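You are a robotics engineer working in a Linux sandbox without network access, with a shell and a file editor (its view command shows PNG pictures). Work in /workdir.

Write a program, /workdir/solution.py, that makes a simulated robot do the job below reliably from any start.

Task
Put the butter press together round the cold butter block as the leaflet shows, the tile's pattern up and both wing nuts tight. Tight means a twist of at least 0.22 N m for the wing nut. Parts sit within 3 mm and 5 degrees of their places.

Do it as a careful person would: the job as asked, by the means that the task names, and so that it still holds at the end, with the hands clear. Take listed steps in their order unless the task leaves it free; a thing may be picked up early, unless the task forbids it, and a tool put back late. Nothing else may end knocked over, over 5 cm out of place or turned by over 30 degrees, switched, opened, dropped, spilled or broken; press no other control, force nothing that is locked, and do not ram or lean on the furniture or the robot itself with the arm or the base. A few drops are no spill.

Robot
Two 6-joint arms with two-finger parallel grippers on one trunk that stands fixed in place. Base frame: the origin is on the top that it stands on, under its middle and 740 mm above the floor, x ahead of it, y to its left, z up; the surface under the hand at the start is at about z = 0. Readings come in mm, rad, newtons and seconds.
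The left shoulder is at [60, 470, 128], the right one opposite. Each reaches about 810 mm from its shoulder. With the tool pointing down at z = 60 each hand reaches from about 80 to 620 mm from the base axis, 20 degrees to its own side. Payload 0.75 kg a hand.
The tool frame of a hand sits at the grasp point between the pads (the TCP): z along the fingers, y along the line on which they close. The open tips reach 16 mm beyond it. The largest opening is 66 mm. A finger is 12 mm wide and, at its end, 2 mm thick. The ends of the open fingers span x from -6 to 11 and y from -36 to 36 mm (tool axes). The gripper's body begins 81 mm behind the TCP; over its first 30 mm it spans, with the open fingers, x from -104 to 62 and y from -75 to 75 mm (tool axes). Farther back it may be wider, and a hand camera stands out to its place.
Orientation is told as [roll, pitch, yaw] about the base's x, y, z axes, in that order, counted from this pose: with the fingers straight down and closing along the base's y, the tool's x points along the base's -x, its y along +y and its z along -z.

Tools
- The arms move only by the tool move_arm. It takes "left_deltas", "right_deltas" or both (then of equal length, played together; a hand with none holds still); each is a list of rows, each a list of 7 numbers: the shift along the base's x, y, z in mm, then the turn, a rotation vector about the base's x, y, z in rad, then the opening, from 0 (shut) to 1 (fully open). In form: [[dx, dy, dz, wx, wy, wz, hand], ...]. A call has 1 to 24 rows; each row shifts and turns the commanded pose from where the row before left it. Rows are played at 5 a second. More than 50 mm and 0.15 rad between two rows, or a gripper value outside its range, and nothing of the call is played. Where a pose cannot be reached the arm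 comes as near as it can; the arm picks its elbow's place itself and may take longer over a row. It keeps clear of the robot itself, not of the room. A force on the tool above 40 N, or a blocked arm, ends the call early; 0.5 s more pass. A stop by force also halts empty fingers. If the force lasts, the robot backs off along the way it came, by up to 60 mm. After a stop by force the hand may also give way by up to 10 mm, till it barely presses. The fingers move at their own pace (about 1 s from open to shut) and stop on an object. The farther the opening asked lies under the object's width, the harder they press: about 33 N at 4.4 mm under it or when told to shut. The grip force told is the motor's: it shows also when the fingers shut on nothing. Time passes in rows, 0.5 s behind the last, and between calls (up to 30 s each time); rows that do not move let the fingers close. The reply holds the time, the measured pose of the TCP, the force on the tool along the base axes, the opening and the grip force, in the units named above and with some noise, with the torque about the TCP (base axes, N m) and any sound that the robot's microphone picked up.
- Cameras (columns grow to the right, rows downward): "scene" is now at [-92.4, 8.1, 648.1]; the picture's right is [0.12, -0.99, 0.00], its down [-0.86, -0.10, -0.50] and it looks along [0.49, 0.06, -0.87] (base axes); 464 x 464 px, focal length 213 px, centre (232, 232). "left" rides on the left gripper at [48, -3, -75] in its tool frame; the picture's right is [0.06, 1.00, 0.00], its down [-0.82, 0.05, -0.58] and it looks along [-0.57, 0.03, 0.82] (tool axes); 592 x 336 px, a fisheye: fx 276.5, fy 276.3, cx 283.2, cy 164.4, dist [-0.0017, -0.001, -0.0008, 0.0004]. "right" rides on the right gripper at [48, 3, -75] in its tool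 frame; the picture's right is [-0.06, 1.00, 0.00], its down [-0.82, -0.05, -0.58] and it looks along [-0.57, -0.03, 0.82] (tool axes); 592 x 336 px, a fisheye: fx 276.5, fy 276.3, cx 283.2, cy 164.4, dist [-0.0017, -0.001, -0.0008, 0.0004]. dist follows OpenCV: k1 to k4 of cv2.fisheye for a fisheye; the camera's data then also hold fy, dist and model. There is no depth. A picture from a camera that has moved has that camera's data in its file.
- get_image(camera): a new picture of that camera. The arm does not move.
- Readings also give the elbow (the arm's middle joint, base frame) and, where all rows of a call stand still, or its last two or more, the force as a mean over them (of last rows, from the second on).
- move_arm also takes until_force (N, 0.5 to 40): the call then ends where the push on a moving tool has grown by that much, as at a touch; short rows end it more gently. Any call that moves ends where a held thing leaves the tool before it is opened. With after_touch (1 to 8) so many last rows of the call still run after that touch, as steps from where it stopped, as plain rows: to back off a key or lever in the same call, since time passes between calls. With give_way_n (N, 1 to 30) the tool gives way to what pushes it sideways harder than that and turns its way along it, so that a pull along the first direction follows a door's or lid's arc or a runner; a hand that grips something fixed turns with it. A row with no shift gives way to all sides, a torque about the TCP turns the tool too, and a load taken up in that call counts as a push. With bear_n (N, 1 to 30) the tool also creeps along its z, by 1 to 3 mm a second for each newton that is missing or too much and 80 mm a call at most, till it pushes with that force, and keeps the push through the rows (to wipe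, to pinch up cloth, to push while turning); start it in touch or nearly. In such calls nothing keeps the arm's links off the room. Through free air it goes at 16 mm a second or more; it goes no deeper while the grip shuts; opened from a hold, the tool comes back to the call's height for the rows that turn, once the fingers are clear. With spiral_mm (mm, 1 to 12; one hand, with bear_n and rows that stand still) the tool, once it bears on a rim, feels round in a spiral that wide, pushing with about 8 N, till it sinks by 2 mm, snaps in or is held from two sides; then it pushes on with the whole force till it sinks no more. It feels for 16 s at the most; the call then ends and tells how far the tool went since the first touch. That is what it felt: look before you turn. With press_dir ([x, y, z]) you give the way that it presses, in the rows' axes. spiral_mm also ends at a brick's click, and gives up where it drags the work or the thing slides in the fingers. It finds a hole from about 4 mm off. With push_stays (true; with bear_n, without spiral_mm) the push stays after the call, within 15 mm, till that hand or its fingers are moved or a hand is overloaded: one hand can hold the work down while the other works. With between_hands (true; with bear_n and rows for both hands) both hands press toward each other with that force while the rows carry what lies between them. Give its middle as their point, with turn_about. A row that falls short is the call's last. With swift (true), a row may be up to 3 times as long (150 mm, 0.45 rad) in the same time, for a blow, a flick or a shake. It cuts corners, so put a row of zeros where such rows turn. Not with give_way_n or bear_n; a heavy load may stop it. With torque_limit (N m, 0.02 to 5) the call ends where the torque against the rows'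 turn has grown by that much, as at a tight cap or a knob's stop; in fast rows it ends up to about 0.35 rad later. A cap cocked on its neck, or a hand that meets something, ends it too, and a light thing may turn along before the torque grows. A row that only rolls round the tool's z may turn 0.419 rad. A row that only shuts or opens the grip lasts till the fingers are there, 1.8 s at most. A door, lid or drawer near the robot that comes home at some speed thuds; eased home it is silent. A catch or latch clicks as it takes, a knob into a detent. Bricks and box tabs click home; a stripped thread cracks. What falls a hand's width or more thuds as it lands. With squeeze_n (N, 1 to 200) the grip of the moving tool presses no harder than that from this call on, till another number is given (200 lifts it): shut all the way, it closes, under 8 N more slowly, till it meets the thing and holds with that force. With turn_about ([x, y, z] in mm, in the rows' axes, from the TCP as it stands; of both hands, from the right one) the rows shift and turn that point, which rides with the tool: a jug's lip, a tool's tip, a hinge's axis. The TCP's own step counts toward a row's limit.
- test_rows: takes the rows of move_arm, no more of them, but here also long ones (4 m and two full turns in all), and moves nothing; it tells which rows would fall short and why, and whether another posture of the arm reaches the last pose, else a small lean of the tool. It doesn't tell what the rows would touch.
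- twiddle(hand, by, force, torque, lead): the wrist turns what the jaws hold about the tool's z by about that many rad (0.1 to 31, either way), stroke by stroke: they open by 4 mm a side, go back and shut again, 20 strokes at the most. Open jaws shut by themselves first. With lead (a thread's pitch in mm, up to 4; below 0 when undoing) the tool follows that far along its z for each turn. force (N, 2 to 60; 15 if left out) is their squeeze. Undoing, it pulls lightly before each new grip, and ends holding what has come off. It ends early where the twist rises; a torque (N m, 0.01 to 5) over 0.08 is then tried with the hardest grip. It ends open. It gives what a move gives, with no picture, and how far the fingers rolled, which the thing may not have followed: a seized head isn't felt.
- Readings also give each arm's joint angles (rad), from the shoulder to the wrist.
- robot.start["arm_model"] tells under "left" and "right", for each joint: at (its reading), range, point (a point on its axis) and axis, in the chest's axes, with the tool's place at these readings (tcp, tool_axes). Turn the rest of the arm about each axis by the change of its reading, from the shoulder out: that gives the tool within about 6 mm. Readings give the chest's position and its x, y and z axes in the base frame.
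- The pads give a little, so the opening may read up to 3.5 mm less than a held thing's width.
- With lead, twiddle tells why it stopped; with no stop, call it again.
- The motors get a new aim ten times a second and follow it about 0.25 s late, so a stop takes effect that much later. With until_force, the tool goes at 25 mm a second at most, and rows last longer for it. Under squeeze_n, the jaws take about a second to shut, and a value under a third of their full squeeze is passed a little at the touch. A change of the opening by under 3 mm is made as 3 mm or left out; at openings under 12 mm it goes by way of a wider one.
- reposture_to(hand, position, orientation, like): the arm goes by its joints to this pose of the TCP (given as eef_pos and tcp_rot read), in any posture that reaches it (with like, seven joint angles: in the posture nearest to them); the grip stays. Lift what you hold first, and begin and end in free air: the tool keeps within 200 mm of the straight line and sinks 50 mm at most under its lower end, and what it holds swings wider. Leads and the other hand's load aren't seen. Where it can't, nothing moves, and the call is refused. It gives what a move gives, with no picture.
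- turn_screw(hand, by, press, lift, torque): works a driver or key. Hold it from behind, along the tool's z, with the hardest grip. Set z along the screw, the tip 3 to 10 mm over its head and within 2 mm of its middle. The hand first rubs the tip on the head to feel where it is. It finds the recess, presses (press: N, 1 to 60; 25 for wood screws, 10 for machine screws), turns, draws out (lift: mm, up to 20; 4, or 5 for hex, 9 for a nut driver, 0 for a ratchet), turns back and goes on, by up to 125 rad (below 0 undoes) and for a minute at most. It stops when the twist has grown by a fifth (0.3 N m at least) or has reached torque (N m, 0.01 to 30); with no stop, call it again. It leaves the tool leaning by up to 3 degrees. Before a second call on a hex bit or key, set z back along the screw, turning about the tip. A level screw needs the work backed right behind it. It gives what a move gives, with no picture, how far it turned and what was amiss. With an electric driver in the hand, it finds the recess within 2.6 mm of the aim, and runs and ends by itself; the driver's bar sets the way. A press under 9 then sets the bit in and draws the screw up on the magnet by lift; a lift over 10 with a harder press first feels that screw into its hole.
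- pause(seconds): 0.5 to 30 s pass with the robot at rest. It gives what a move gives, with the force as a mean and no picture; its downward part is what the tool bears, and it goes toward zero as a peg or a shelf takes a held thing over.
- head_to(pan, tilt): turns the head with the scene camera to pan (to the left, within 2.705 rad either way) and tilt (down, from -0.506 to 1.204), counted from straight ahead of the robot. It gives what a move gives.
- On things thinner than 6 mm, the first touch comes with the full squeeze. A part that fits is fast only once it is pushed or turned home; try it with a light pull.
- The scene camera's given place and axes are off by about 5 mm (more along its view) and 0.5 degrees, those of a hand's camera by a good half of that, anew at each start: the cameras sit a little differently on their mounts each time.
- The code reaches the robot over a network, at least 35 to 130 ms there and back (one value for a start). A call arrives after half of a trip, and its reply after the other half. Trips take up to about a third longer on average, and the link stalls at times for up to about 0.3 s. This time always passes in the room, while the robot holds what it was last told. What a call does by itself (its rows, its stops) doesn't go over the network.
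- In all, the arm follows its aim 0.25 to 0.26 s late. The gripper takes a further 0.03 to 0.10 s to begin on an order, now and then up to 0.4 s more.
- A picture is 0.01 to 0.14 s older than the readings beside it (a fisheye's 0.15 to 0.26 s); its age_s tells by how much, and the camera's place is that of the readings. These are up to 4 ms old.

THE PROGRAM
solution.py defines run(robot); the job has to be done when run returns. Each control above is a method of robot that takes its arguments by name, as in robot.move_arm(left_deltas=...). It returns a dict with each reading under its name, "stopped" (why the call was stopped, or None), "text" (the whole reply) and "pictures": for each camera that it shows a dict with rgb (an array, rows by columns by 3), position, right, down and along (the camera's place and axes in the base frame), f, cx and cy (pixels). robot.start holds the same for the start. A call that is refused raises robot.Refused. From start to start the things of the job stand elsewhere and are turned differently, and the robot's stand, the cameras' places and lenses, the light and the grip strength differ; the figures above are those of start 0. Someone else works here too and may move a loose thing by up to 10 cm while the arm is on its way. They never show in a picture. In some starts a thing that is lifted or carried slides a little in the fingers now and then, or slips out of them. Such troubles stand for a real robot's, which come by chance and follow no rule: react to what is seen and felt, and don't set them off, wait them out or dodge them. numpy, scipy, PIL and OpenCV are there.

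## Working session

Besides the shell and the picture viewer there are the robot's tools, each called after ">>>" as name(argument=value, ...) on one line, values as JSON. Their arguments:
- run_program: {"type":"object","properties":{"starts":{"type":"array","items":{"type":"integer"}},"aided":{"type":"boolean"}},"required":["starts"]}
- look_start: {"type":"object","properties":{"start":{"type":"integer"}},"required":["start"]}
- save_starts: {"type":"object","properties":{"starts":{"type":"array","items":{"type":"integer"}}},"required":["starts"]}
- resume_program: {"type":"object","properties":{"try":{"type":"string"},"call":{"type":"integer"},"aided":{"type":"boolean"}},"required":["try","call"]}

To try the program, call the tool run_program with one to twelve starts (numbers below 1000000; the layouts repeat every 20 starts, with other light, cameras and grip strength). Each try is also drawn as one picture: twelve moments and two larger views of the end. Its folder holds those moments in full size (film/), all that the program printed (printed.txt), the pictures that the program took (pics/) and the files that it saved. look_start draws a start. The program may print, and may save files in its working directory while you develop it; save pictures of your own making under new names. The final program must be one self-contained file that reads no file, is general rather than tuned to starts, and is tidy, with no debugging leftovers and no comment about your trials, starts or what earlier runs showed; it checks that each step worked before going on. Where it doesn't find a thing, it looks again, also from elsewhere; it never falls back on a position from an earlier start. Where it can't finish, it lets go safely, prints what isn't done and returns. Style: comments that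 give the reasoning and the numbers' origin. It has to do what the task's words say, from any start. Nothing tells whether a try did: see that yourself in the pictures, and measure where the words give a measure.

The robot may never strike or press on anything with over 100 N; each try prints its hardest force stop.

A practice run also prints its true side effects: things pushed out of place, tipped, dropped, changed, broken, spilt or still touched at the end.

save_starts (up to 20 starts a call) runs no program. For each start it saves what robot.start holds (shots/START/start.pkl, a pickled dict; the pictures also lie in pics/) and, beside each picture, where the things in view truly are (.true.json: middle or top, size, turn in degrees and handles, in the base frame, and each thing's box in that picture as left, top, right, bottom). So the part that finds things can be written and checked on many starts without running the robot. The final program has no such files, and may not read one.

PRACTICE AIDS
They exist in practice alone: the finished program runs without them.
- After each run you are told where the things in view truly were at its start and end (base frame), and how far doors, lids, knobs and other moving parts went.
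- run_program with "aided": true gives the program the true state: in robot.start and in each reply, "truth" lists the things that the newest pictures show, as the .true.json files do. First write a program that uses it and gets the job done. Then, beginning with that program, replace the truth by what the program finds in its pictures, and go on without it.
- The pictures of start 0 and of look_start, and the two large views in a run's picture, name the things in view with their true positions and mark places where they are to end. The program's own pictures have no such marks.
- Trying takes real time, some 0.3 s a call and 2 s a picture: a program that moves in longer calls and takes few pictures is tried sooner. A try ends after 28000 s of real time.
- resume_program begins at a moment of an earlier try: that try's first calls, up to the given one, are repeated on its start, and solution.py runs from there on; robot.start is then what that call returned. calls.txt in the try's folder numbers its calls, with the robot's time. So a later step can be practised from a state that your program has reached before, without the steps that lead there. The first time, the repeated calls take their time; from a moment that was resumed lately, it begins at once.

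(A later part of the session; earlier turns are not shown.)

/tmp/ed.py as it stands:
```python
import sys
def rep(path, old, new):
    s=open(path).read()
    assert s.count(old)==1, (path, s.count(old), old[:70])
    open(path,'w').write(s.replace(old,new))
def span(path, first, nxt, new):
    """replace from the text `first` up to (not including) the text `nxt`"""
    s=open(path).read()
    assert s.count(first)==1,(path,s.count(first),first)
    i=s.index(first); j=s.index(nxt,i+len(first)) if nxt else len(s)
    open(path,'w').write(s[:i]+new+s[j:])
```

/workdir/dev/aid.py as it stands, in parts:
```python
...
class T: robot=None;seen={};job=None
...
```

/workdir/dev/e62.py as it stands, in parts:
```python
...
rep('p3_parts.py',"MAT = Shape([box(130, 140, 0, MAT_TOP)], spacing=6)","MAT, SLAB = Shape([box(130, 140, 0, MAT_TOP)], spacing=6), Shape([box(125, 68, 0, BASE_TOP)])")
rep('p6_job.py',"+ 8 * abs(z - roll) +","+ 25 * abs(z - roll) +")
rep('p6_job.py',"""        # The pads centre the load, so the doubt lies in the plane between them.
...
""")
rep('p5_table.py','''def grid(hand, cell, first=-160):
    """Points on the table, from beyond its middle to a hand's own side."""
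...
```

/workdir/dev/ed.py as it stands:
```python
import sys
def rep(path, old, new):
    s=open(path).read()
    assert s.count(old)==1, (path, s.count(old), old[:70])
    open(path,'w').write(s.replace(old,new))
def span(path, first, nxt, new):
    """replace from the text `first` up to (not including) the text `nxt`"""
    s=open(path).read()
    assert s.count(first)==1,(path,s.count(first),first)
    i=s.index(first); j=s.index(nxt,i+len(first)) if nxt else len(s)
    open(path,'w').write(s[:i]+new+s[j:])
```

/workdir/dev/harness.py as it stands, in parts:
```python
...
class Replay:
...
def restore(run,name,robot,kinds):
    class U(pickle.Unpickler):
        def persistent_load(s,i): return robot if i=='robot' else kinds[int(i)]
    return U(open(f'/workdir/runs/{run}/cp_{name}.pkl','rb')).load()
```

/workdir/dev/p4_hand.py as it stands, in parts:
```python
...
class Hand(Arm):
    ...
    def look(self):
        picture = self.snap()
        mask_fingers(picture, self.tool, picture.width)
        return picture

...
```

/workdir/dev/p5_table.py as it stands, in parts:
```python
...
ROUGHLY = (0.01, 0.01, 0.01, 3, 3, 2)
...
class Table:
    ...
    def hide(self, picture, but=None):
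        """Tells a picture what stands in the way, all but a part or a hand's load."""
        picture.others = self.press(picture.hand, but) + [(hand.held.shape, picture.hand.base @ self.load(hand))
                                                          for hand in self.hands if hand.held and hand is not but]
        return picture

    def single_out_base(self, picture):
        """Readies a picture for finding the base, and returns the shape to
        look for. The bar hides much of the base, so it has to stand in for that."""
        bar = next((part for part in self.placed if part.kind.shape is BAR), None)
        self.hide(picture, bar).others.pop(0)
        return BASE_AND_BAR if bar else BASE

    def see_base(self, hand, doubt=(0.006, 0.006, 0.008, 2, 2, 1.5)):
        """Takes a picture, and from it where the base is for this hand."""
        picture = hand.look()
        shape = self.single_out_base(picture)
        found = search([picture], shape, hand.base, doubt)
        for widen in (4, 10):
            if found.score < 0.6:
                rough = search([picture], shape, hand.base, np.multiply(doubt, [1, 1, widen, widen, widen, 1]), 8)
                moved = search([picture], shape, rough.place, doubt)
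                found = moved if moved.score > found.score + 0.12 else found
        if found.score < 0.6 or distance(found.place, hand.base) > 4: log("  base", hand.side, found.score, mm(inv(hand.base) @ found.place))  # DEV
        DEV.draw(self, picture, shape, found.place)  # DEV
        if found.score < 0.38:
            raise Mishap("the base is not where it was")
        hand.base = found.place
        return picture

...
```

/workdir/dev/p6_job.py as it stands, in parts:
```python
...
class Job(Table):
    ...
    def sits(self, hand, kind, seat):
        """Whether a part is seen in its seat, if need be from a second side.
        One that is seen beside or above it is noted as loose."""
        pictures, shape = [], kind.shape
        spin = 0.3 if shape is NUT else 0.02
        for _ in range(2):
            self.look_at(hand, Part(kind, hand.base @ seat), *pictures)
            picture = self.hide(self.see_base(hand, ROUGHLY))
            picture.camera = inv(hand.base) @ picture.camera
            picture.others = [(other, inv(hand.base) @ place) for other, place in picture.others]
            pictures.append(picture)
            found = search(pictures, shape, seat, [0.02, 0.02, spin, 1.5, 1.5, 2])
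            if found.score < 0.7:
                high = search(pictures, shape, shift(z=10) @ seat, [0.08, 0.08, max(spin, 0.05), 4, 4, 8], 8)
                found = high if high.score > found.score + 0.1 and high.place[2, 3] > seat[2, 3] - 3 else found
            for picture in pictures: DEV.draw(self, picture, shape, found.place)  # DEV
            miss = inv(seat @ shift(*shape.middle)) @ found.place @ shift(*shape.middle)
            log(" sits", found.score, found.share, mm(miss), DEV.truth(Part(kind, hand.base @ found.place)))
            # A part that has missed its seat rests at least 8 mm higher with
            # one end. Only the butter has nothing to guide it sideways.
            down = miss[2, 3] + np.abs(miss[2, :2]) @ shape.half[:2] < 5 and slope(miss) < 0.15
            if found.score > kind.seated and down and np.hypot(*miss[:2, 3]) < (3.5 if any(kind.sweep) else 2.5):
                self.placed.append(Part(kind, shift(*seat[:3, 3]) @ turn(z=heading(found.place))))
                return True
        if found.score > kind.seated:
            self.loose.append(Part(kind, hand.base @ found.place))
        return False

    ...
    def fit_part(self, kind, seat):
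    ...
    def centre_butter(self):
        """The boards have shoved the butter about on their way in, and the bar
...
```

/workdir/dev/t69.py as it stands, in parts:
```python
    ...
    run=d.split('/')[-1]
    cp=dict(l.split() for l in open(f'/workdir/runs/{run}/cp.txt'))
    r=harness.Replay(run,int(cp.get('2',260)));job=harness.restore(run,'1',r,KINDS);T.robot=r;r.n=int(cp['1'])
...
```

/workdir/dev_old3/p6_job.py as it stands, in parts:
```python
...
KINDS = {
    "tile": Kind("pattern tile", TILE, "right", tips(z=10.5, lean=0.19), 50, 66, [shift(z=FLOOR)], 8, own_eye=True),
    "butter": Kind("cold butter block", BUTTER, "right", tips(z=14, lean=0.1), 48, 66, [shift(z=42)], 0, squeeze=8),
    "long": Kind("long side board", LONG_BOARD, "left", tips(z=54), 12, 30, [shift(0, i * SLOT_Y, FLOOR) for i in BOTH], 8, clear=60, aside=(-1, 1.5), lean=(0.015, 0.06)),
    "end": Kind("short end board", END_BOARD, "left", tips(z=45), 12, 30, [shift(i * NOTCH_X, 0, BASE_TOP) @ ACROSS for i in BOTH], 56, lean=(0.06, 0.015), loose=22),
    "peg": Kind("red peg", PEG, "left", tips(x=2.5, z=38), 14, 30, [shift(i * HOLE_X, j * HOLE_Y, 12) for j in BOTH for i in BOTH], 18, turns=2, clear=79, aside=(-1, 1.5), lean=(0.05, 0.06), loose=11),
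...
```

```bash
cd /workdir; for s in 211 201 153; do echo "## $s"; f=runs/050_start$s/out.txt; n=$(grep -n "== plunger" $f | head -1 | cut -d: -f1); m=$(grep -n "== collar" $f | head -1 | cut -d: -f1); sed -n "${n},${m}p" $f | cut -c1-220; done
```

```text
## 211
== plunger bar [0. 0.] call 425 t 853.8
 seen 0.64 [ 2.  0. -1.] slope 0.01 T[2,1,-1|z23 y-86 t0]
 grips 0.4 inf 0 False
 near 0.83 [0.14 0.66 0.01]
 shut 31.4 [-0.9  5.2  2.1 -0.5  0.5 -0.2] [-0.8 -0.2  2.6]
 held 0.77 0.87 [-8.2 -8.9 -4.1 -0.7 -0.3  1.6]
 hover 0 [-64.2  10.3   3.4  -0.3  -0.2  52.3]
 press [-64.3   8.4   1.7  -0.1  -0.1  45.4] [0.7 3.1 0. ]
   30.9(0.7,-1.5) d31.5 21.7(1.0,-1.8) d18.3 11.3(0.7,0.1) d9.3 -0.9(-1.0,-0.9)
 -> [-1.9  1.1 -4.4 -0.9  0.1 -0.5]
 held 0.88 0.59 [-2.4 -2.7  0.5 -0.5 -0.1  1.1]
  base right 0.55 [-11.2  15.2  -4.1  -2.9  -1.9  -2.4]
 sits 0.8 0.8 [-16.9  14.9   5.4  -1.2   1.    3.2] T[2,1,2|z91 y-18 t0]
  base right 0.57 [12.4 -9.6  9.2 -1.   3.  -2.3]
 sits 0.65 0.79 [-13.1  13.7   5.3  -1.2   1.1   3.2] T[0,4,-0|z91 y-18 t0]
Trouble: the plunger bar is not in its place.
== plunger bar [0. 0.] call 476 t 958.2
  base left 0.72 [ 1.3 -3.  -7.4 -4.1  1.9 -1.1]
 seen 0.74 [ 3. -1.  0.] slope 0.04 T[3,2,-0|z91 y-18 t0]
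 grips 1.13 inf 0 False
 near 0.83 [-1.23 -0.37  0.47]
 shut 31.5 [-2.9  1.7 -2.  -0.4  0.8 -2.2] [0.6 0.  1.9]
 held 0.7 0.86 [-22.2 -13.7  -4.7  -0.3  -0.5   1.2]
 hover 0 [-65.5   8.6  -0.8  -0.5   0.2  51.7]
 press [-63.5   8.5  -1.1  -0.4   0.3  45.4] [1.4 0.9 2.5]
   29.8(1.2,-1.8) d32.5 17.0(0.1,-0.7) d12.4 10.1(0.3,-0.6) -0.4(-0.3,-0.3)
 -> [ 0.3 -1.9  0.1 -0.4 -0.3 -0.1]
 held 0.88 0.56 [-3.7  1.1 -4.2 -1.1 -0.   1.4]
  base right 0.44 [-7.2  1.3  5.3 -0.7 -1.2 -0.3]
 sits 0.86 0.74 [17.9  6.8  1.2  0.5  1.   0.7] T[1,2,1|z91 y162 t0]
== collar [-100.    0.] call 518 t 1038.0
## 201
== plunger bar [0. 0.] call 491 t 954.8
 seen 0.78 [ 1.  1. -0.] slope 0.02 T[-3,-2,2|z23 y-90 t0]
 grips 0.25 inf 0 False
 near 0.84 [ 1.04 -0.25 -1.18]
 shut 31.5 [-2.8  1.5 -9.7 -1.6  0.6  0.2] [2.2 0.1 3.9]
 held 0.75 0.86 [-17.2 -21.1  -5.5  -0.8  -0.4   2.2]
 hover 0 [-57.    8.7  -5.5   0.1  -1.   47.9]
 press [-58.9   8.5  -2.5   0.4  -1.4  44.2] [1.2 0.9 1. ]
   24.4(0.4,-1.3) d26.5 22.1(0.9,-1.5) 16.9(-1.4,1.0) d14.2 -0.5(-1.5,-0.4)
 -> [ 7.1 -2.8 18.8 -1.4  0.9  0.1]
 held 0.87 0.56 [-12.7  -1.4  -1.9   2.   -0.2  -1.1]
  base right 0.6 [-11.7   8.    5.6  -5.2  -2.3  -7.3]
 sits 0.77 0.74 [-50.1  10.2   3.4  -4.   -1.    6.3] T[-4,-2,-1|z91 y-26 t0]
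  base right 0.46 [12.5 -3.2 -1.1  3.8 -1.5 -2.7]
 sits 0.5 0.77 [ -2.9 -13.8   6.2  -2.6  -1.5   2.3] T[-3,-5,-7|z91 y-26 t0]
Trouble: the plunger bar is not in its place.
== plunger bar [0. 0.] call 543 t 1060.2
  base right 0.53 [-8.7 -2.6  2.1  0.6 -1.2 -0.9]
 sits 0.82 0.69 [14.6  5.7 -1.2  0.8 -0.9  0.5] T[-2,-4,-0|z91 y-26 t0]
== collar [-100.    0.] call 545 t 1064.5
## 153
== plunger bar [0. 0.] call 519 t 981.0
 seen 0.79 [ 1. -0. -0.] slope 0.0 T[1,2,-0|z23 y-79 t0]
 grips 0.63 inf 0 False
 near 0.86 [-0.24 -0.08 -0.09]
 shut 31.3 [  1.7   0.4 -11.   -1.2  -1.    0.1] [ 0.5 -0.2  6.1]
 held 0.7 0.88 [ 4.2 21.5 -4.  -0.7  0.1  1.1]
 hover 0 [58.9 -8.8  3.9 -0.7 -0.1 47.7]
 press [60.8 -9.7  6.1 -0.1  0.6 42.5] [2.5 2.  2. ]
   23.9(-0.2,1.2) d25.7 20.8(-0.3,1.3) 21.1(-0.4,-0.9) 3.0(1.4,-0.1)
 -> [-12.5   4.9  20.2   0.8  -1.    0.8]
 held 0.8 0.62 [ 1.3  2.7 -6.5 -4.   0.   0.5]
  base right 0.48 [-1.4  9.5 -7.9  3.4 -0.2 -2.9]
 sits 0.81 0.82 [15.  -8.5  7.9 -0.3 -0.9  4.4] T[-8,1,1|z91 y166 t0]
  base right 0.58 [7.3 1.  8.9 3.7 1.2 2.1]
 sits 0.6 0.82 [ -6.  -17.    5.2   0.   -0.9   3. ] T[-4,1,2|z91 y166 t0]
Trouble: the plunger bar is not in its place.
== plunger bar [0. 0.] call 567 t 1080.1
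 seen 0.75 [-4.  1. -1.] slope 0.03 T[-9,2,0|z91 y166 t0]
 grips 0.9 inf 0 False
 near 0.86 [ 1.04 -0.45 -0.42]
 shut 31.3 [-9.2  0.3 -3.8  0.3  0.8 -1.7] [0.8 2.8 3.3]
 held 0.66 0.85 [-11.2 -10.2  -2.5  -3.   -0.3   0.6]
 hover 0 [-63.5  13.9  -1.9  -0.7  -0.3  51.3]
 press [-63.4  13.8   1.4  -0.5  -0.3  45.3] [1.1 3.7 0.6]
   29.2(-0.6,-0.9) d30.3 10.0(-0.8,0.7) d4.4 h4.2/2
 -> [ 2.4 -0.1  8.6 -0.6  1.1  4.4]
 held 0.82 0.64 [-3.  63.4 -4.7 -0.6 -0.1  0.3]
 held 0.7 0.86 [-8.7 -8.6 -3.7 -0.6 -0.3 -0.3]
 hover -1.2 [-61.6  14.9   0.2   0.4  -1.5  49.1]
 press [-61.7  14.9   0.9   0.7  -1.4  45.9] [2.9 5.1 7. ]
   46.0(1.4,-2.6) 45.8(10.4,1.9) 45.6(10.5,-3.9) 45.5(9.3,1.9) 45.4(7.0,-4.9) 45.0(-1.0,1.8) 28.1(-2.3,0.6) d21.1 d21.1 22.6(-0.3,1.8) 21.1(-0.1,-0.7) 21.3(0.2,1.7) 21.1(-0.0,-0.9) 21.1(-0.0,1.5) 21.0(0.3,-0.9) 21.5(-0.8
 -> [16.6 -4.7 16.7 -0.1  1.6  0.7]
 held 0.82 0.62 [-2.2 -3.4 -6.7  0.4 -0.   0.9]
  base right 0.57 [-2.2 -2.2  1.8 -1.1 -0.7 -0.2]
 sits 0.85 0.73 [-22.9  -5.3   0.8   2.8   0.1   2.8] T[-8,1,2|z91 y-14 t0]
== collar [-100.    0.] call 635 t 1200.5
```

```bash
cd /workdir; cat runs/050_start201/cp.txt | tr '\n' ';'; echo; cat dev/mock.py | head -50; cat dev/mv.py; ls runs/050_start201/m_05[2-4]*; for s in 204 209 203 175 163 176 152 154 157; do f=runs/050_start$s/out.txt; n=$(grep -n "== plunger" $f | head -1 | cut -d: -f1); m=$(grep -n "== collar" $f | head -1 | cut -d: -f1); echo "## $s"; sed -n "${n},${m}p" $f | grep -E "base|sits" | cut -c1-120; done
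```

```text
survey 44;slid 94;1 126;2 156;3 195;4 256;5 312;6 345;7 384;8 418;9 452;10 487;11 545;12 600;13 633;14 774;15 844;
"""dry run: an ideal arm and a vision that always agrees with the guess. python3 mock.py run checkpoint [quiet]"""
from aid import *
import p4_hand,p5_table,p6_job,p2_vision
class Mock:
    class Refused(Exception): pass
    def __init__(s,run):
        s.start=harness.unpack(next(iter(harness.load(run)))[2]);s.n=0;s.truths=[];s.contact={'left':0,'right':0};s.t=0;s.worst=0
    def attach(s,job): s.job=job;s.pose={h.side:h.read() for h in job.hands};s.width={h.side:h.width for h in job.hands};s.tq=0
    def reply(s):
        o={'stopped':None,'text':'','t':s.t}
        for side,p in s.pose.items():
            o[side+'_eef_pos']=list(p[:3,3]);o[side+'_tcp_rot']=list(Rotation.from_matrix((p@inv(pointing_down()))[:3,:3]).as_euler('xyz'))
            o[side+'_gripper_width']=s.width[side];o[side+'_wrist_force']=[0,0,0];o[side+'_torque']=[0,0,s.tq]
        return o
    def move_arm(s,**kw):
        s.n+=1;stopped=None
        for h in s.job.hands:
            rows=kw.get(h.side+'_deltas',[])
            assert len(rows)<=24
            for r in rows:
                assert np.linalg.norm(r[:3])<=50 and np.linalg.norm(r[3:6])<=0.419 and 0<=r[6]<=1,r
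                p=s.pose[h.side];q=pose((turn(*r[3:6])@p)[:3,:3],p[:3,3]+r[:3]-np.array([0,0,0.5*('bear_n' in kw)]))
                s.pose[h.side]=q;s.width[h.side]=max(r[6]*66,s.contact[h.side]) if r[6]==0 else r[6]*66;s.t+=.2
                if h.stretch(q)>604: print('   STRETCH',h.side,h.stretch(q))
            if rows: s.t+=.5
        if 'torque_limit' in kw and any(p.place[2,3]<118 for p in s.job.placed[-2:]): stopped='the torque grew';s.tq=1
        return dict(s.reply(),stopped=stopped)
    def get_image(s,camera):
        s.n+=1;return dict(s.reply(),pictures=s.start['pictures'])
def agree(pictures,shape,guess,*a,**k): return Fit(guess,0.9,1,np.eye(6))
for m in (p4_hand,p5_table,p6_job): m.search=agree;m.orient=lambda *a,**k:Fit(np.eye(4),0,0,np.eye(6));m.scan=lambda *a,**k:[]
DEV.draw=DEV.save=DEV.truth=DEV.butter=staticmethod(lambda *a:None);DEV.limit=.5
Part.has_colour=lambda *a:True
_grasp,_screw,_drag,_choose=Job.grasp,Job.screw,Job.drag,Job.choose
def grasp(self,hand,part,grip): self.robot.contact[hand.side]=grip.width-1;return _grasp(self,hand,part,grip)
def screw(self,*a): self.robot.contact['right']=16;self.robot.tq=0;return _screw(self,*a)
def drag(self,hand,*a): self.robot.contact[hand.side]=56;return _drag(self,hand,*a)
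Job.grasp,Job.screw,Job.drag=grasp,screw,drag
def make(run,cp):
    r=Mock(run);job=harness.restore(run,cp,r,KINDS);r.attach(job);T.robot=r
    job.tried=[];job.holes=[p.middle*(1,1,0) for p in job.loose if p.kind.shape is PEG]
    return job
if __name__=='__main__':
    job=make(sys.argv[1],sys.argv[2])
    job.survey=lambda:None;job.assemble();job.withdraw();print('done',job.robot.t,job.robot.n)
"""python3 dev/mv.py run glob cols scale [x0 y0 x1 y1]: tiles saved debug pictures"""
from dv import *
fs=sorted(f for g in sys.argv[2].split(',') for f in glob.glob(f'/workdir/runs/{sys.argv[1]}/{g}.jpg'));s=float(sys.argv[4]);c=[int(a) for a in sys.argv[5:]]
ims=[cv2.imread(f)[...,::-1] for f in fs];ims=[cv2.resize(i,(1184,672),interpolation=cv2.INTER_CUBIC) for i in ims]
if c: ims=[i[c[1]:c[3],c[0]:c[2]] for i in ims]
tile([cv2.resize(i,None,fx=s,fy=s,interpolation=cv2.INTER_AREA if s<1 else cv2.INTER_CUBIC) for i in ims],int(sys.argv[3]),[os.path.basename(f)[:-4] for f in fs])
runs/050_start201/m_0526.jpg
runs/050_start201/m_0527.jpg
runs/050_start201/m_0532.jpg
runs/050_start201/m_0535.jpg
runs/050_start201/m_0545.jpg
runs/050_start201/m_0547.jpg
runs/050_start201/m_0549.jpg
## 204
  base right 0.57 [ 2.5 10.9  3.8  3.2  0.6 -1.6]
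 sits 0.78 0.77 [27.6 -9.4 -4.3 -2.4 -0.4  1. ] T[10,2,-1|z91 y164 t0]
## 209
  base right 0.46 [-0.   0.2 -2.4 -7.3 -0.9  0.6]
 sits 0.83 0.78 [ -8.3 -13.5   3.6  -1.8   0.7   0.7] T[-1,1,-0|z91 y-17 t0]
## 203
 sits 0.74 0.76 [15.6 -9.5 -4.6 -3.2 -1.4  1. ] T[5,6,-2|z91 y-27 t0]
## 175
  base right 0.52 [ 9.2  1.5  0.5 -3.6  0.6 -0.3]
 sits 0.89 0.69 [ -9.5 -12.6   2.9  -1.9  -0.1  -0.5] T[6,-3,0|z91 y-23 t0]
## 163
  base right 0.55 [ 4.5  9.5 -0.8 -6.8 -0.8 -2.7]
 sits 0.72 0.76 [-38.8   8.2   0.6  -0.3  -0.9   2.4] T[4,6,-2|z91 y-23 t0]
## 176
  base right 0.49 [-0.5  6.9 -1.5  0.4 -0.3 -0.8]
 sits 0.87 0.7 [-8.6 -4.6 -0.4 -0.7  0.5 -0.4] T[3,-1,-2|z91 y-16 t0]
## 152
  base right 0.55 [-1.2  0.4 -4.7  1.7 -0.1 -1.1]
 sits 0.84 0.64 [ 6.1  4.8  0.5  0.7 -0.7 -0.2] T[-8,2,-0|z91 y166 t0]
## 154
  base right 0.48 [-3.6  1.1 -2.4 -0.7 -0.2 -0.8]
 sits 0.89 0.74 [21.4  8.8  3.3  0.  -0.2 -0.9] T[-3,-0,-3|z91 y-8 t0]
## 157
 sits 0.73 0.76 [-5.7 18.7 -4.8  1.8  1.1  2.1] T[3,3,0|z91 y161 t0]
```

```bash
cd /workdir/dev; python3 mv.py 050_start201 m_0532,m_0535,m_0545 2 0.6; cp ../v/a.png ../v/b.png 2>/dev/null; ls -la ../v/a.png
```

```text
-rw-r--r-- 1 agent agent 1029553 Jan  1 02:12 ../v/a.png
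```

View /workdir/v/a.png

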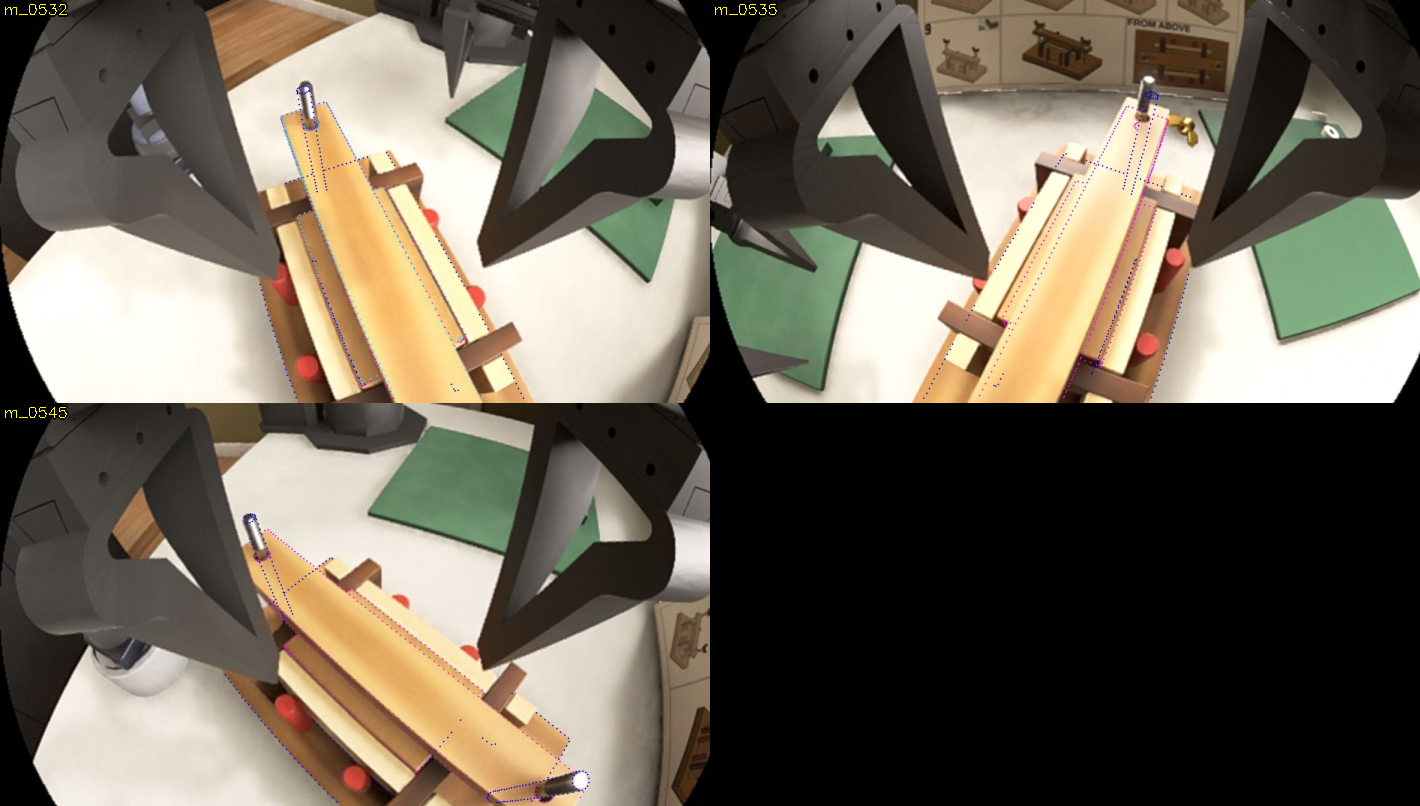

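```bash
cd /workdir/dev; python3 - <<'E'
from ed import *
rep('p5_table.py','''    def see_base(self, hand, doubt=(0.006, 0.006, 0.008, 2, 2, 1.5)):
        """Takes a picture, and from it where the base is for this hand."""
        picture = hand.look()
        shape = self.single_out_base(picture)
''','''    def see_base(self, hand, doubt=(0.006, 0.006, 0.008, 2, 2, 1.5), behind=()):
        """Takes a picture, and from it where the base is for this hand. It may
        lie behind some more shapes than those of the parts known to be in."""
        picture = hand.look()
        shape = self.single_out_base(picture)
        picture.others += behind
''')
rep('p6_job.py','''self.hide(self.see_base(hand, ROUGHLY))
            picture.camera''','''self.hide(self.see_base(hand, ROUGHLY, [(shape, hand.base @ seat)]))
            picture.camera''')
E
cat > t80.py <<'E'
"""replays the bar's step and prints the check"""
from aid import *
import io,contextlib
def at(run,cp):
    n=dict(l.split() for l in open(f'/workdir/runs/{run}/cp.txt'))[cp]
    r=harness.Replay(run);r.n=int(n);T.robot=r;job=harness.restore(run,cp,r,KINDS);DEV.draw=DEV.save=staticmethod(lambda *a:None);return job
if __name__=='__main__':
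  for run in sys.argv[1:]:
    job=at(run,'10');f=io.StringIO()
    with contextlib.redirect_stdout(f):
        try: job.centre_butter();job.fit_part(KINDS[5],KINDS[5].seats[0])
        except BaseException as e: print('sits END',repr(e)[:60])
    L=f.getvalue().splitlines();i=max(k for k,l in enumerate(L) if 'held' in l)
    print(run,*[l[:75] for l in L[i+1:]],sep=' |')
E
python3 t80.py 050_start{211,204,209,203,201,175} > /tmp/a.txt & python3 t80.py 050_start{163,176,152,153,154,157}; wait; cat /tmp/a.txt
```

```text
050_start163 | sits 0.75 0.74 [-38.  -26.7   3.5   3.1  -0.7   2. ] T[8,5,-2|z91 y-23 t0] |sits END End('585 get_image')
050_start176 | sits 0.87 0.66 [-7.8 -4.3 -0.6 -0.6  0.6 -0.2] T[3,-1,-2|z91 y-16 t0]
050_start152 | sits 0.84 0.64 [ 6.4  5.1  0.3  0.7 -0.7 -0.1] T[-8,2,-0|z91 y166 t0]
050_start153 |  base right 0.71 [-0.2 10.3 -7.2  3.5 -0.2 -3. ] | sits 0.81 0.82 [13.7 -9.1  7.3 -0.4 -0.8  4.4] T[-8,1,1|z91 y166 t0] |  base right 0.76 [6.3 0.4 8.  3.7 1.1 2.3] | sits 0.59 0.82 [-11.  -17.7   4.4  -0.1  -0.9   2.9] T[-4,1,2|z91 y166 t0] |sits END Mishap('the plunger bar is not in its place')
050_start154 | sits 0.89 0.74 [21.1  9.3  3.4 -0.1 -0.2 -0.8] T[-3,-0,-3|z91 y-8 t0]
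050_start157 | sits 0.73 0.75 [-31.8  -0.4   1.3   1.8   0.4   0.3] T[3,4,-1|z91 y161 t0]
050_start211 |  base right 0.74 [-11.8  16.4  -4.5  -2.9  -1.9  -2.4] | sits 0.8 0.8 [-17.4  15.9   5.9  -1.1   1.    3.1] T[2,1,2|z91 y-18 t0] | sits 0.67 0.8 [-10.   41.5  -4.5   1.2   0.6   2.3] T[-3,3,2|z91 y-18 t0] |sits END Mishap('the plunger bar is not in its place')
050_start204 |  base right 0.8 [-10.1  -1.5  -3.2  -1.1  -0.6  -5. ] | sits 0.78 0.8 [ 39.9 -11.2   0.5   0.5  -0.3   3.6] T[8,3,-2|z91 y164 t0] |sits END End('518 get_image')
050_start209 |  base right 0.63 [-16.9  22.1  -3.4  -4.   -1.5  -1.3] | sits 0.83 0.77 [-25.    7.4   4.8   3.4   1.6   2.3] T[-1,1,-0|z91 y-17 t0 |sits END End('452 get_image')
050_start203 | sits 0.74 0.76 [ 16.5 -10.1  -4.1  -3.1  -1.4   1. ] T[5,6,-2|z91 y-27 t0]
050_start201 | sits 0.81 0.74 [-47.5  -8.7   3.2  -1.5   0.4   0.8] T[-2,-3,-0|z91 y-26 t
050_start175 | sits 0.89 0.69 [-15.4  -7.4   1.9  -0.8   0.6   0.2] T[6,-3,0|z91 y-23 t0]
```

```bash
cd /workdir; f=runs/050_start163/out.txt; n=$(grep -n "== screw" $f | head -1 | cut -d: -f1); tail -n +$n $f | grep -v "  ! " | cut -c1-170 | head -150
```

```text
== screw 117.8 call 775 t 1557.6
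  nut 0.78 [ 4.6  1.1  0.5 -0.3] 7.5 T[6,6,-2|z138 y-113 t0]
  resettle [ 3.6 20.4 -3.1 -0.9  3.5 10.1]
 stroke 1.9 1.89 16.8 [ 0.  -9.  -6.2] 0.14 False
  nut 0.59 [ 3.1  0.3 -2.3  0.3] 7.13 T[6,5,-1|z137 y139 t0]
 stroke 3.16 3.14 16.8 [-0.4 -5.4 -1.4] 0.12 False
  nut 0.62 [9.3 0.1 0.1 0.1] 6.5 T[5,5,-2|z137 y-40 t0]
 stroke 3.16 3.15 16.8 [ 0.1 -6.5 -4.2] 0.1 False
  nut 0.59 [2.  0.6 0.3 0.6] 5.88 T[6,5,-1|z136 y139 t0]
 stroke 3.16 3.15 16.8 [-0.9 -7.  -4.3] 0.1 False
  nut 0.73 [-7.1  0.9  0.3 -0.6] 5.25 T[5,5,-3|z136 y-41 t0]
 stroke 3.15 3.13 16.8 [-1.5 -9.  -2. ] 0.1 False
  nut 0.64 [-5.5  0.3  0.2 -0.4] 4.63 T[6,5,-2|z135 y140 t0]
 stroke 3.16 3.15 16.8 [-0.4 -8.2 -3.1] 0.13 False
  nut 0.65 [22.   0.2 -0.1  0.6] 4.0 T[7,5,-1|z134 y-40 t0]
 stroke 3.17 3.15 16.8 [-0.8 -2.  -1.8] 0.1 False
  nut 0.66 [-5.3  0.5 -0.5  0. ] 3.38 T[7,5,-2|z134 y140 t0]
 stroke 3.17 3.16 16.8 [-2.5 -7.6 -4. ] 0.13 False
  nut 0.65 [12.  -0.2  0.   0.4] 2.75 T[7,4,-1|z133 y-41 t0]
 stroke 3.16 3.14 16.8 [-0.7 -7.5 -4.7] 0.15 False
  nut 0.65 [ 8.3 -0.  -0.   0.7] 2.13 T[7,4,-1|z132 y140 t0]
 stroke 3.17 3.16 16.8 [ 0.  -9.1 -2. ] 0.09 False
  nut 0.66 [-12.8   0.6  -0.2  -0.4] 1.5 T[6,5,-2|z132 y-40 t0]
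 stroke 3.15 3.14 16.8 [-1.4 -5.  -4.3] 0.11 False
  nut 0.63 [35.7  0.6 -0.2  0.4] 0.87 T[7,4,-1|z131 y141 t0]
 stroke 3.18 3.16 16.8 [-1.  -7.8 -5.1] 0.15 False
  nut 0.62 [13.3  0.3  0.   0.3] 0.25 T[6,5,-2|z131 y-40 t0]
  resettle [ 7.1 -9.2  1.  -0.1 -1.8 -2.3]
 stroke 2.29 2.29 16.8 [ 1.1 -1.2  2.9] 0.13 False
  nut 0.66 [-2.3 -0.4 -0.2  0.3] -0.2 T[6,4,-1|z130 y-171 t0]
== screw None call 865 t 1737.5
  nut 0.81 [7.7 1.3 0.5 1. ] 7.5 T[5,5,-2|z138 y66 t0]
  resettle [-12.4  17.4   8.1   0.3   1.1   5.9]
 stroke 1.66 1.66 16.8 [ 0.7 -1.9  0.5] 0.11 False
  nut 0.62 [-7.3  0.3 -0.4  2.1] 7.17 T[6,5,-1|z138 y-28 t0]
  resettle [-13.6  -2.7  -3.   -2.1   0.6   4.1]
 stroke 3.14 3.14 16.8 [2.  1.7 3.5] 0.12 False
  nut 0.59 [17.6  0.1  0.1  2.1] 6.55 T[6,5,-1|z137 y153 t0]
  resettle [-0.5 -1.5  2.7 -3.  -0.4  1.9]
 stroke 3.16 3.16 16.8 [1.6 0.  7.1] 0.14 False
  nut 0.58 [23.2  0.2  0.1  3. ] 5.92 T[6,5,1|z136 y-28 t0]
  resettle [-6.5  0.6 -2.2 -3.3  0.9  2.6]
 stroke 3.16 3.16 16.8 [3.7 4.7 8. ] 0.11 False
  nut 0.58 [9.6 0.2 0.1 2.6] 5.3 T[6,5,-0|z136 y152 t0]
  resettle [-6.4 -3.3 -5.2 -3.3  1.   3.2]
 stroke 3.16 3.17 16.8 [-2.1 -5.8 -0.3] 0.12 False
  nut 0.59 [3.7 0.1 0.  2.7] 4.67 T[6,5,0|z135 y-29 t0]
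  resettle [-8.8  2.3 -1.7 -2.8  1.1  3. ]
 stroke 3.14 3.13 16.8 [ 1.5 -1.7  4.9] 0.13 False
  nut 0.61 [21.5 -0.5 -0.2  3. ] 4.05 T[6,5,1|z134 y152 t0]
  resettle [-9.6 -4.3 -1.9 -4.3  1.1  3. ]
 stroke 3.17 3.17 16.8 [-1.1 -4.8  0.7] 0.12 False
  nut 0.6 [-6.6 -0.3 -0.1  3.2] 3.42 T[6,4,0|z134 y-29 t0]
  resettle [ -3.4  -1.6 -11.2  -3.8   0.2   3.9]
 stroke 3.14 3.14 16.8 [ 0.9 -0.9  3.1] 0.05 False
  nut 0.58 [20.9  0.3 -0.1  2. ] 2.79 T[6,5,-0|z133 y152 t0]
  resettle [-7.4 -1.5 -0.8 -3.   0.5  1.9]
 stroke 3.15 3.15 16.8 [ 0.5 -2.1  4.7] 0.09 False
  nut 0.62 [-1.1  0.2  0.1  2.7] 2.17 T[6,5,-0|z133 y-28 t0]
  resettle [-2.7  2.5 -9.5 -4.   0.3  1.2]
 stroke 3.15 3.15 16.8 [-1.  -4.7 -0.7] 0.13 False
  nut 0.59 [39.2 -0.   0.1  2.5] 1.55 T[6,5,-0|z132 y153 t0]
  resettle [-5.2 -1.1 -2.4 -3.   0.3  1.1]
 stroke 3.18 3.19 16.8 [ 0.3 -3.4  4.4] 0.08 False
  nut 0.63 [-0.1 -0.1 -0.2  2.3] 0.92 T[6,5,-0|z131 y-29 t0]
  resettle [-9.3 -1.7 -4.7 -2.5  1.6  2.9]
 stroke 3.13 3.13 16.8 [0.3 1.2 2.7] 0.07 False
  nut 0.58 [23.5 -0.2 -0.1  2.6] 0.3 T[6,5,-0|z131 y152 t0]
  resettle [-8.6  0.7 -5.1 -3.5  1.3  2.8]
 stroke 3.16 3.15 16.8 [ 0.5 -0.1  1.1] 0.11 False
  nut 0.61 [49.   0.   0.1  2.7] -0.33 T[6,4,0|z130 y-25 t0]
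  resettle [-7.4 -0.8 -1.7 -3.1  1.   0.5]
 stroke 3.2 2.94 16.1 [-1.2 -0.4  0.4] -0.01 True
   2.96:0.43/16.1 3.01:0.41/16.6 3.06:0.62/17.0 3.11:0.47/17.0 3.16:0.56/17.2 3.21:0.51/17.2 3.24:1.31/17.2
  nut 0.68 [674.8   0.4   0.6   1.5] -0.96 T[5,4,-2|z130 y-173 t0]
 gave 8.33
== screw None call 995 t 1990.2
  nut 0.64 [ 1.6 -0.4  2.2 -0.5] -0.2 T[6,5,-2|z130 y-171 t0]
 stroke 0.9 0.44 16.1 [-0.1  6.7  3.2] -0.16 True
   0.47:0.05/15.9 0.52:0.15/15.9 0.57:0.28/16.1 0.63:0.10/16.1 0.68:0.11/16.1 0.72:0.14/16.3 0.77:0.16/16.3 0.82:0.24/16.6 0.88:0.18/16.8 0.92:0.37/16.8 0.98:0.13/16.8 1.
  nut 0.67 [692.2   0.7  -0.3   0.6] -0.42 T[6,5,-1|z130 y165 t0]
  resettle [-34.8  -4.2  -3.   -3.1   1.6   8.8]
 stroke 0.46 0.46 15.9 [ 1.2 -1.6 -0.6] 0.12 False
  nut 0.62 [291.2   0.    0.3   1.1] -0.38 T[7,5,-1|z130 y156 t0]
  resettle [-29.7   4.9  -8.7  -2.5  -1.   10.8]
 stroke 3.43 0.43 15.9 [0.2 4.5 3.1] -0.14 True
   0.46:0.33/15.9 0.51:0.13/15.9 0.56:0.19/15.9 0.60:0.33/16.1 0.65:0.39/16.3 0.71:0.13/16.3 0.75:0.37/16.1 0.80:0.48/16.6 0.85:0.53/17.0 0.90:0.47/17.2 0.96:0.39/17.0 0.
  nut 0.66 [668.6   0.   -1.    0.5] -0.52 T[6,6,-2|z130 y137 t0]
 gave 0.18
== screw None call 1053 t 2078.1
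  nut 0.71 [ 2.5 -2.  -0.2 -0.4] -0.83 T[5,4,-2|z130 y-173 t0]
  resettle [ 35.4  -0.2 -18.6   0.6   1.1  -3.2]
 stroke 0.82 0.5 15.9 [0.5 1.8 0.7] -0.07 True
   0.53:0.23/15.9 0.57:0.44/16.1 0.62:0.54/16.3 0.67:0.57/16.1 0.72:0.70/16.8 0.77:0.50/16.8 0.83:0.54/16.8 0.87:0.61/17.0 0.92:0.45/17.0 0.98:0.43/17.0 1.03:0.45/17.2
  nut 0.63 [-2082.8    -0.      0.8     0.6] -1.03 T[6,5,-1|z130 y-171 t0]
  resettle [-24.4 -13.   -5.   -1.    1.4   7.5]
 stroke 0.85 0.83 15.9 [ 0.6 -0.6  0.3] -0.09 True
   0.86:0.41/15.9 0.90:0.65/16.3 0.96:0.66/17.0 1.00:0.66/17.5 1.05:0.70/18.2
  nut 0.59 [661.   -0.4  -0.2   0.1] -1.03 T[6,4,-1|z130 y166 t0]
  resettle [-30.5   2.2  -9.3   2.7   2.    7.3]
 stroke 0.46 0.46 15.9 [ 1.8  2.3 -0.2] 0.2 False
  nut 0.59 [445.4  -0.    0.3   0.7] -0.99 T[6,4,-1|z130 y166 t0]
  resettle [-25.5   1.8 -16.1   4.1   2.2   8.4]
 stroke 0.45 0.43 15.9 [-0.5  2.5  1.1] -0.11 True
   0.45:0.34/16.1 0.50:0.32/16.1 0.56:0.24/16.6 0.61:0.30/16.8 0.65:0.50/16.8
  nut 0.6 [643.4  -0.    0.4   1.2] -1.03 T[6,4,-0|z130 y166 t0]
  resettle [-24.1   2.3  -4.7   0.4   1.8   7.1]
 stroke 0.45 0.44 15.9 [-0.1 -1.3  2.7] 0.27 False
  nut 0.6 [443.9  -0.2  -0.1   1.2] -0.99 T[6,4,-0|z130 y166 t0]
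  resettle [-21.4   6.3 -12.9   4.1   3.8   8.8]
 stroke 0.44 0.43 15.9 [3.3 4.2 7. ] 0.28 False
  nut 0.59 [-2709.3     0.7     0.3    -0. ] -0.99 T[5,4,-2|z130 y166 t0]
  resettle [-21.9   4.1 -12.8   3.7   2.2   8.1]
 stroke 0.44 0.43 15.9 [2.5 3.7 3.2] 0.22 False
  nut 0.62 [430.   -0.4  -0.2   0.7] -0.99 T[5,4,-1|z130 y166 t0]
  resettle [-20.9   0.7 -22.1   4.3   2.    9.6]
 stroke 0.45 0.44 15.9 [-0.1 -0.9  1.7] 0.27 False
  nut 0.6 [439.   -0.3  -0.1   1.1] -0.99 T[6,4,-0|z130 y166 t0]
  resettle [-23.3   8.  -17.4   4.6   3.5   8.9]
 stroke 0.44 0.43 15.9 [0.6 1.8 0.6] 0.25 False
  nut 0.62 [433.4  -0.2  -0.    0.9] -0.99 T[6,4,-1|z130 y166 t0]
  resettle [-21.8   5.8 -22.    5.3   2.5   8.8]
 stroke 0.44 0.44 15.9 [2.5 4.7 7.8] 0.22 False
  nut 0.61 [438.    0.2   0.    0.8] -0.99 T[6,4,0|z129 y166 t0]
  resettle [-20.8   5.8 -23.3   4.6   3.    9.4]
 stroke 0.44 0.43 15.9 [ 0.8 -1.   0.6] 0.24 False
  nut 0.59 [-2699.      0.1     0.3     0.6] -0.99 T[5,4,-1|z130 y166 t0]
  resettle [-19.1   3.6 -20.1   4.4   3.3   8.2]
 stroke 0.45 0.44 15.9 [2.6 3.5 5.9] 0.29 False
  nut 0.6 [434.1  -0.2  -0.4   0.6] -0.99 T[6,4,0|z129 y166 t0]
  resettle [-22.2   4.  -14.    3.8   3.4   8.3]
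 stroke 0.45 0.45 15.9 [-0.1  0.9  2. ] 0.3 False
  nut 0.61 [442.5   0.1  -0.1   0.9] -0.99 T[6,4,-1|z130 y166 t0]
  resettle [-21.5   4.2 -11.    3.4   2.4   9.2]
 stroke 0.44 0.43 15.9 [2.1 4.8 5. ] 0.19 False
  nut 0.62 [436.2  -0.    0.    0.8] -0.99 T[6,4,0|z129 y166 t0]
  resettle [-20.3   4.  -19.6   4.5   2.9   8.5]
 stroke 0.45 0.44 15.9 [1.9 2.2 4.7] 0.23 False
  nut 0.61 [439.5  -0.1   0.1   0.8] -0.99 T[6,4,0|z129 y166 t0]
  resettle [-16.    4.1 -17.1   4.    2.8   9.3]
 stroke 0.44 0.43 15.9 [ 0.5 -0.3  1.1] 0.3 False
  nut 0.6 [-2698.6     0.5     0.3     0.1] -0.99 T[5,4,-1|z130 y166 t0]
  resettle [-24.3   7.5 -21.    4.5   1.9   8.5]
 stroke 0.45 0.45 15.9 [2.7 3.5 3.5] 0.22 False
  nut 0.6 [445.9  -0.6  -0.4   1.1] -0.99 T[6,4,1|z129 y166 t0]
  resettle [-23.2   4.1 -19.8   5.3   2.9   8.4]
 stroke 0.45 0.44 15.9 [ 0.6 -0.9  3.5] 0.32 False
  nut 0.57 [-2700.6     0.2     0.      0.8] -0.99 T[6,4,-1|z130 y166 t0]
  resettle [-12.8   4.2 -12.3   2.2   2.7   9. ]
 stroke 0.44 0.43 15.9 [0.4 3.3 4.9] 0.24 False
```

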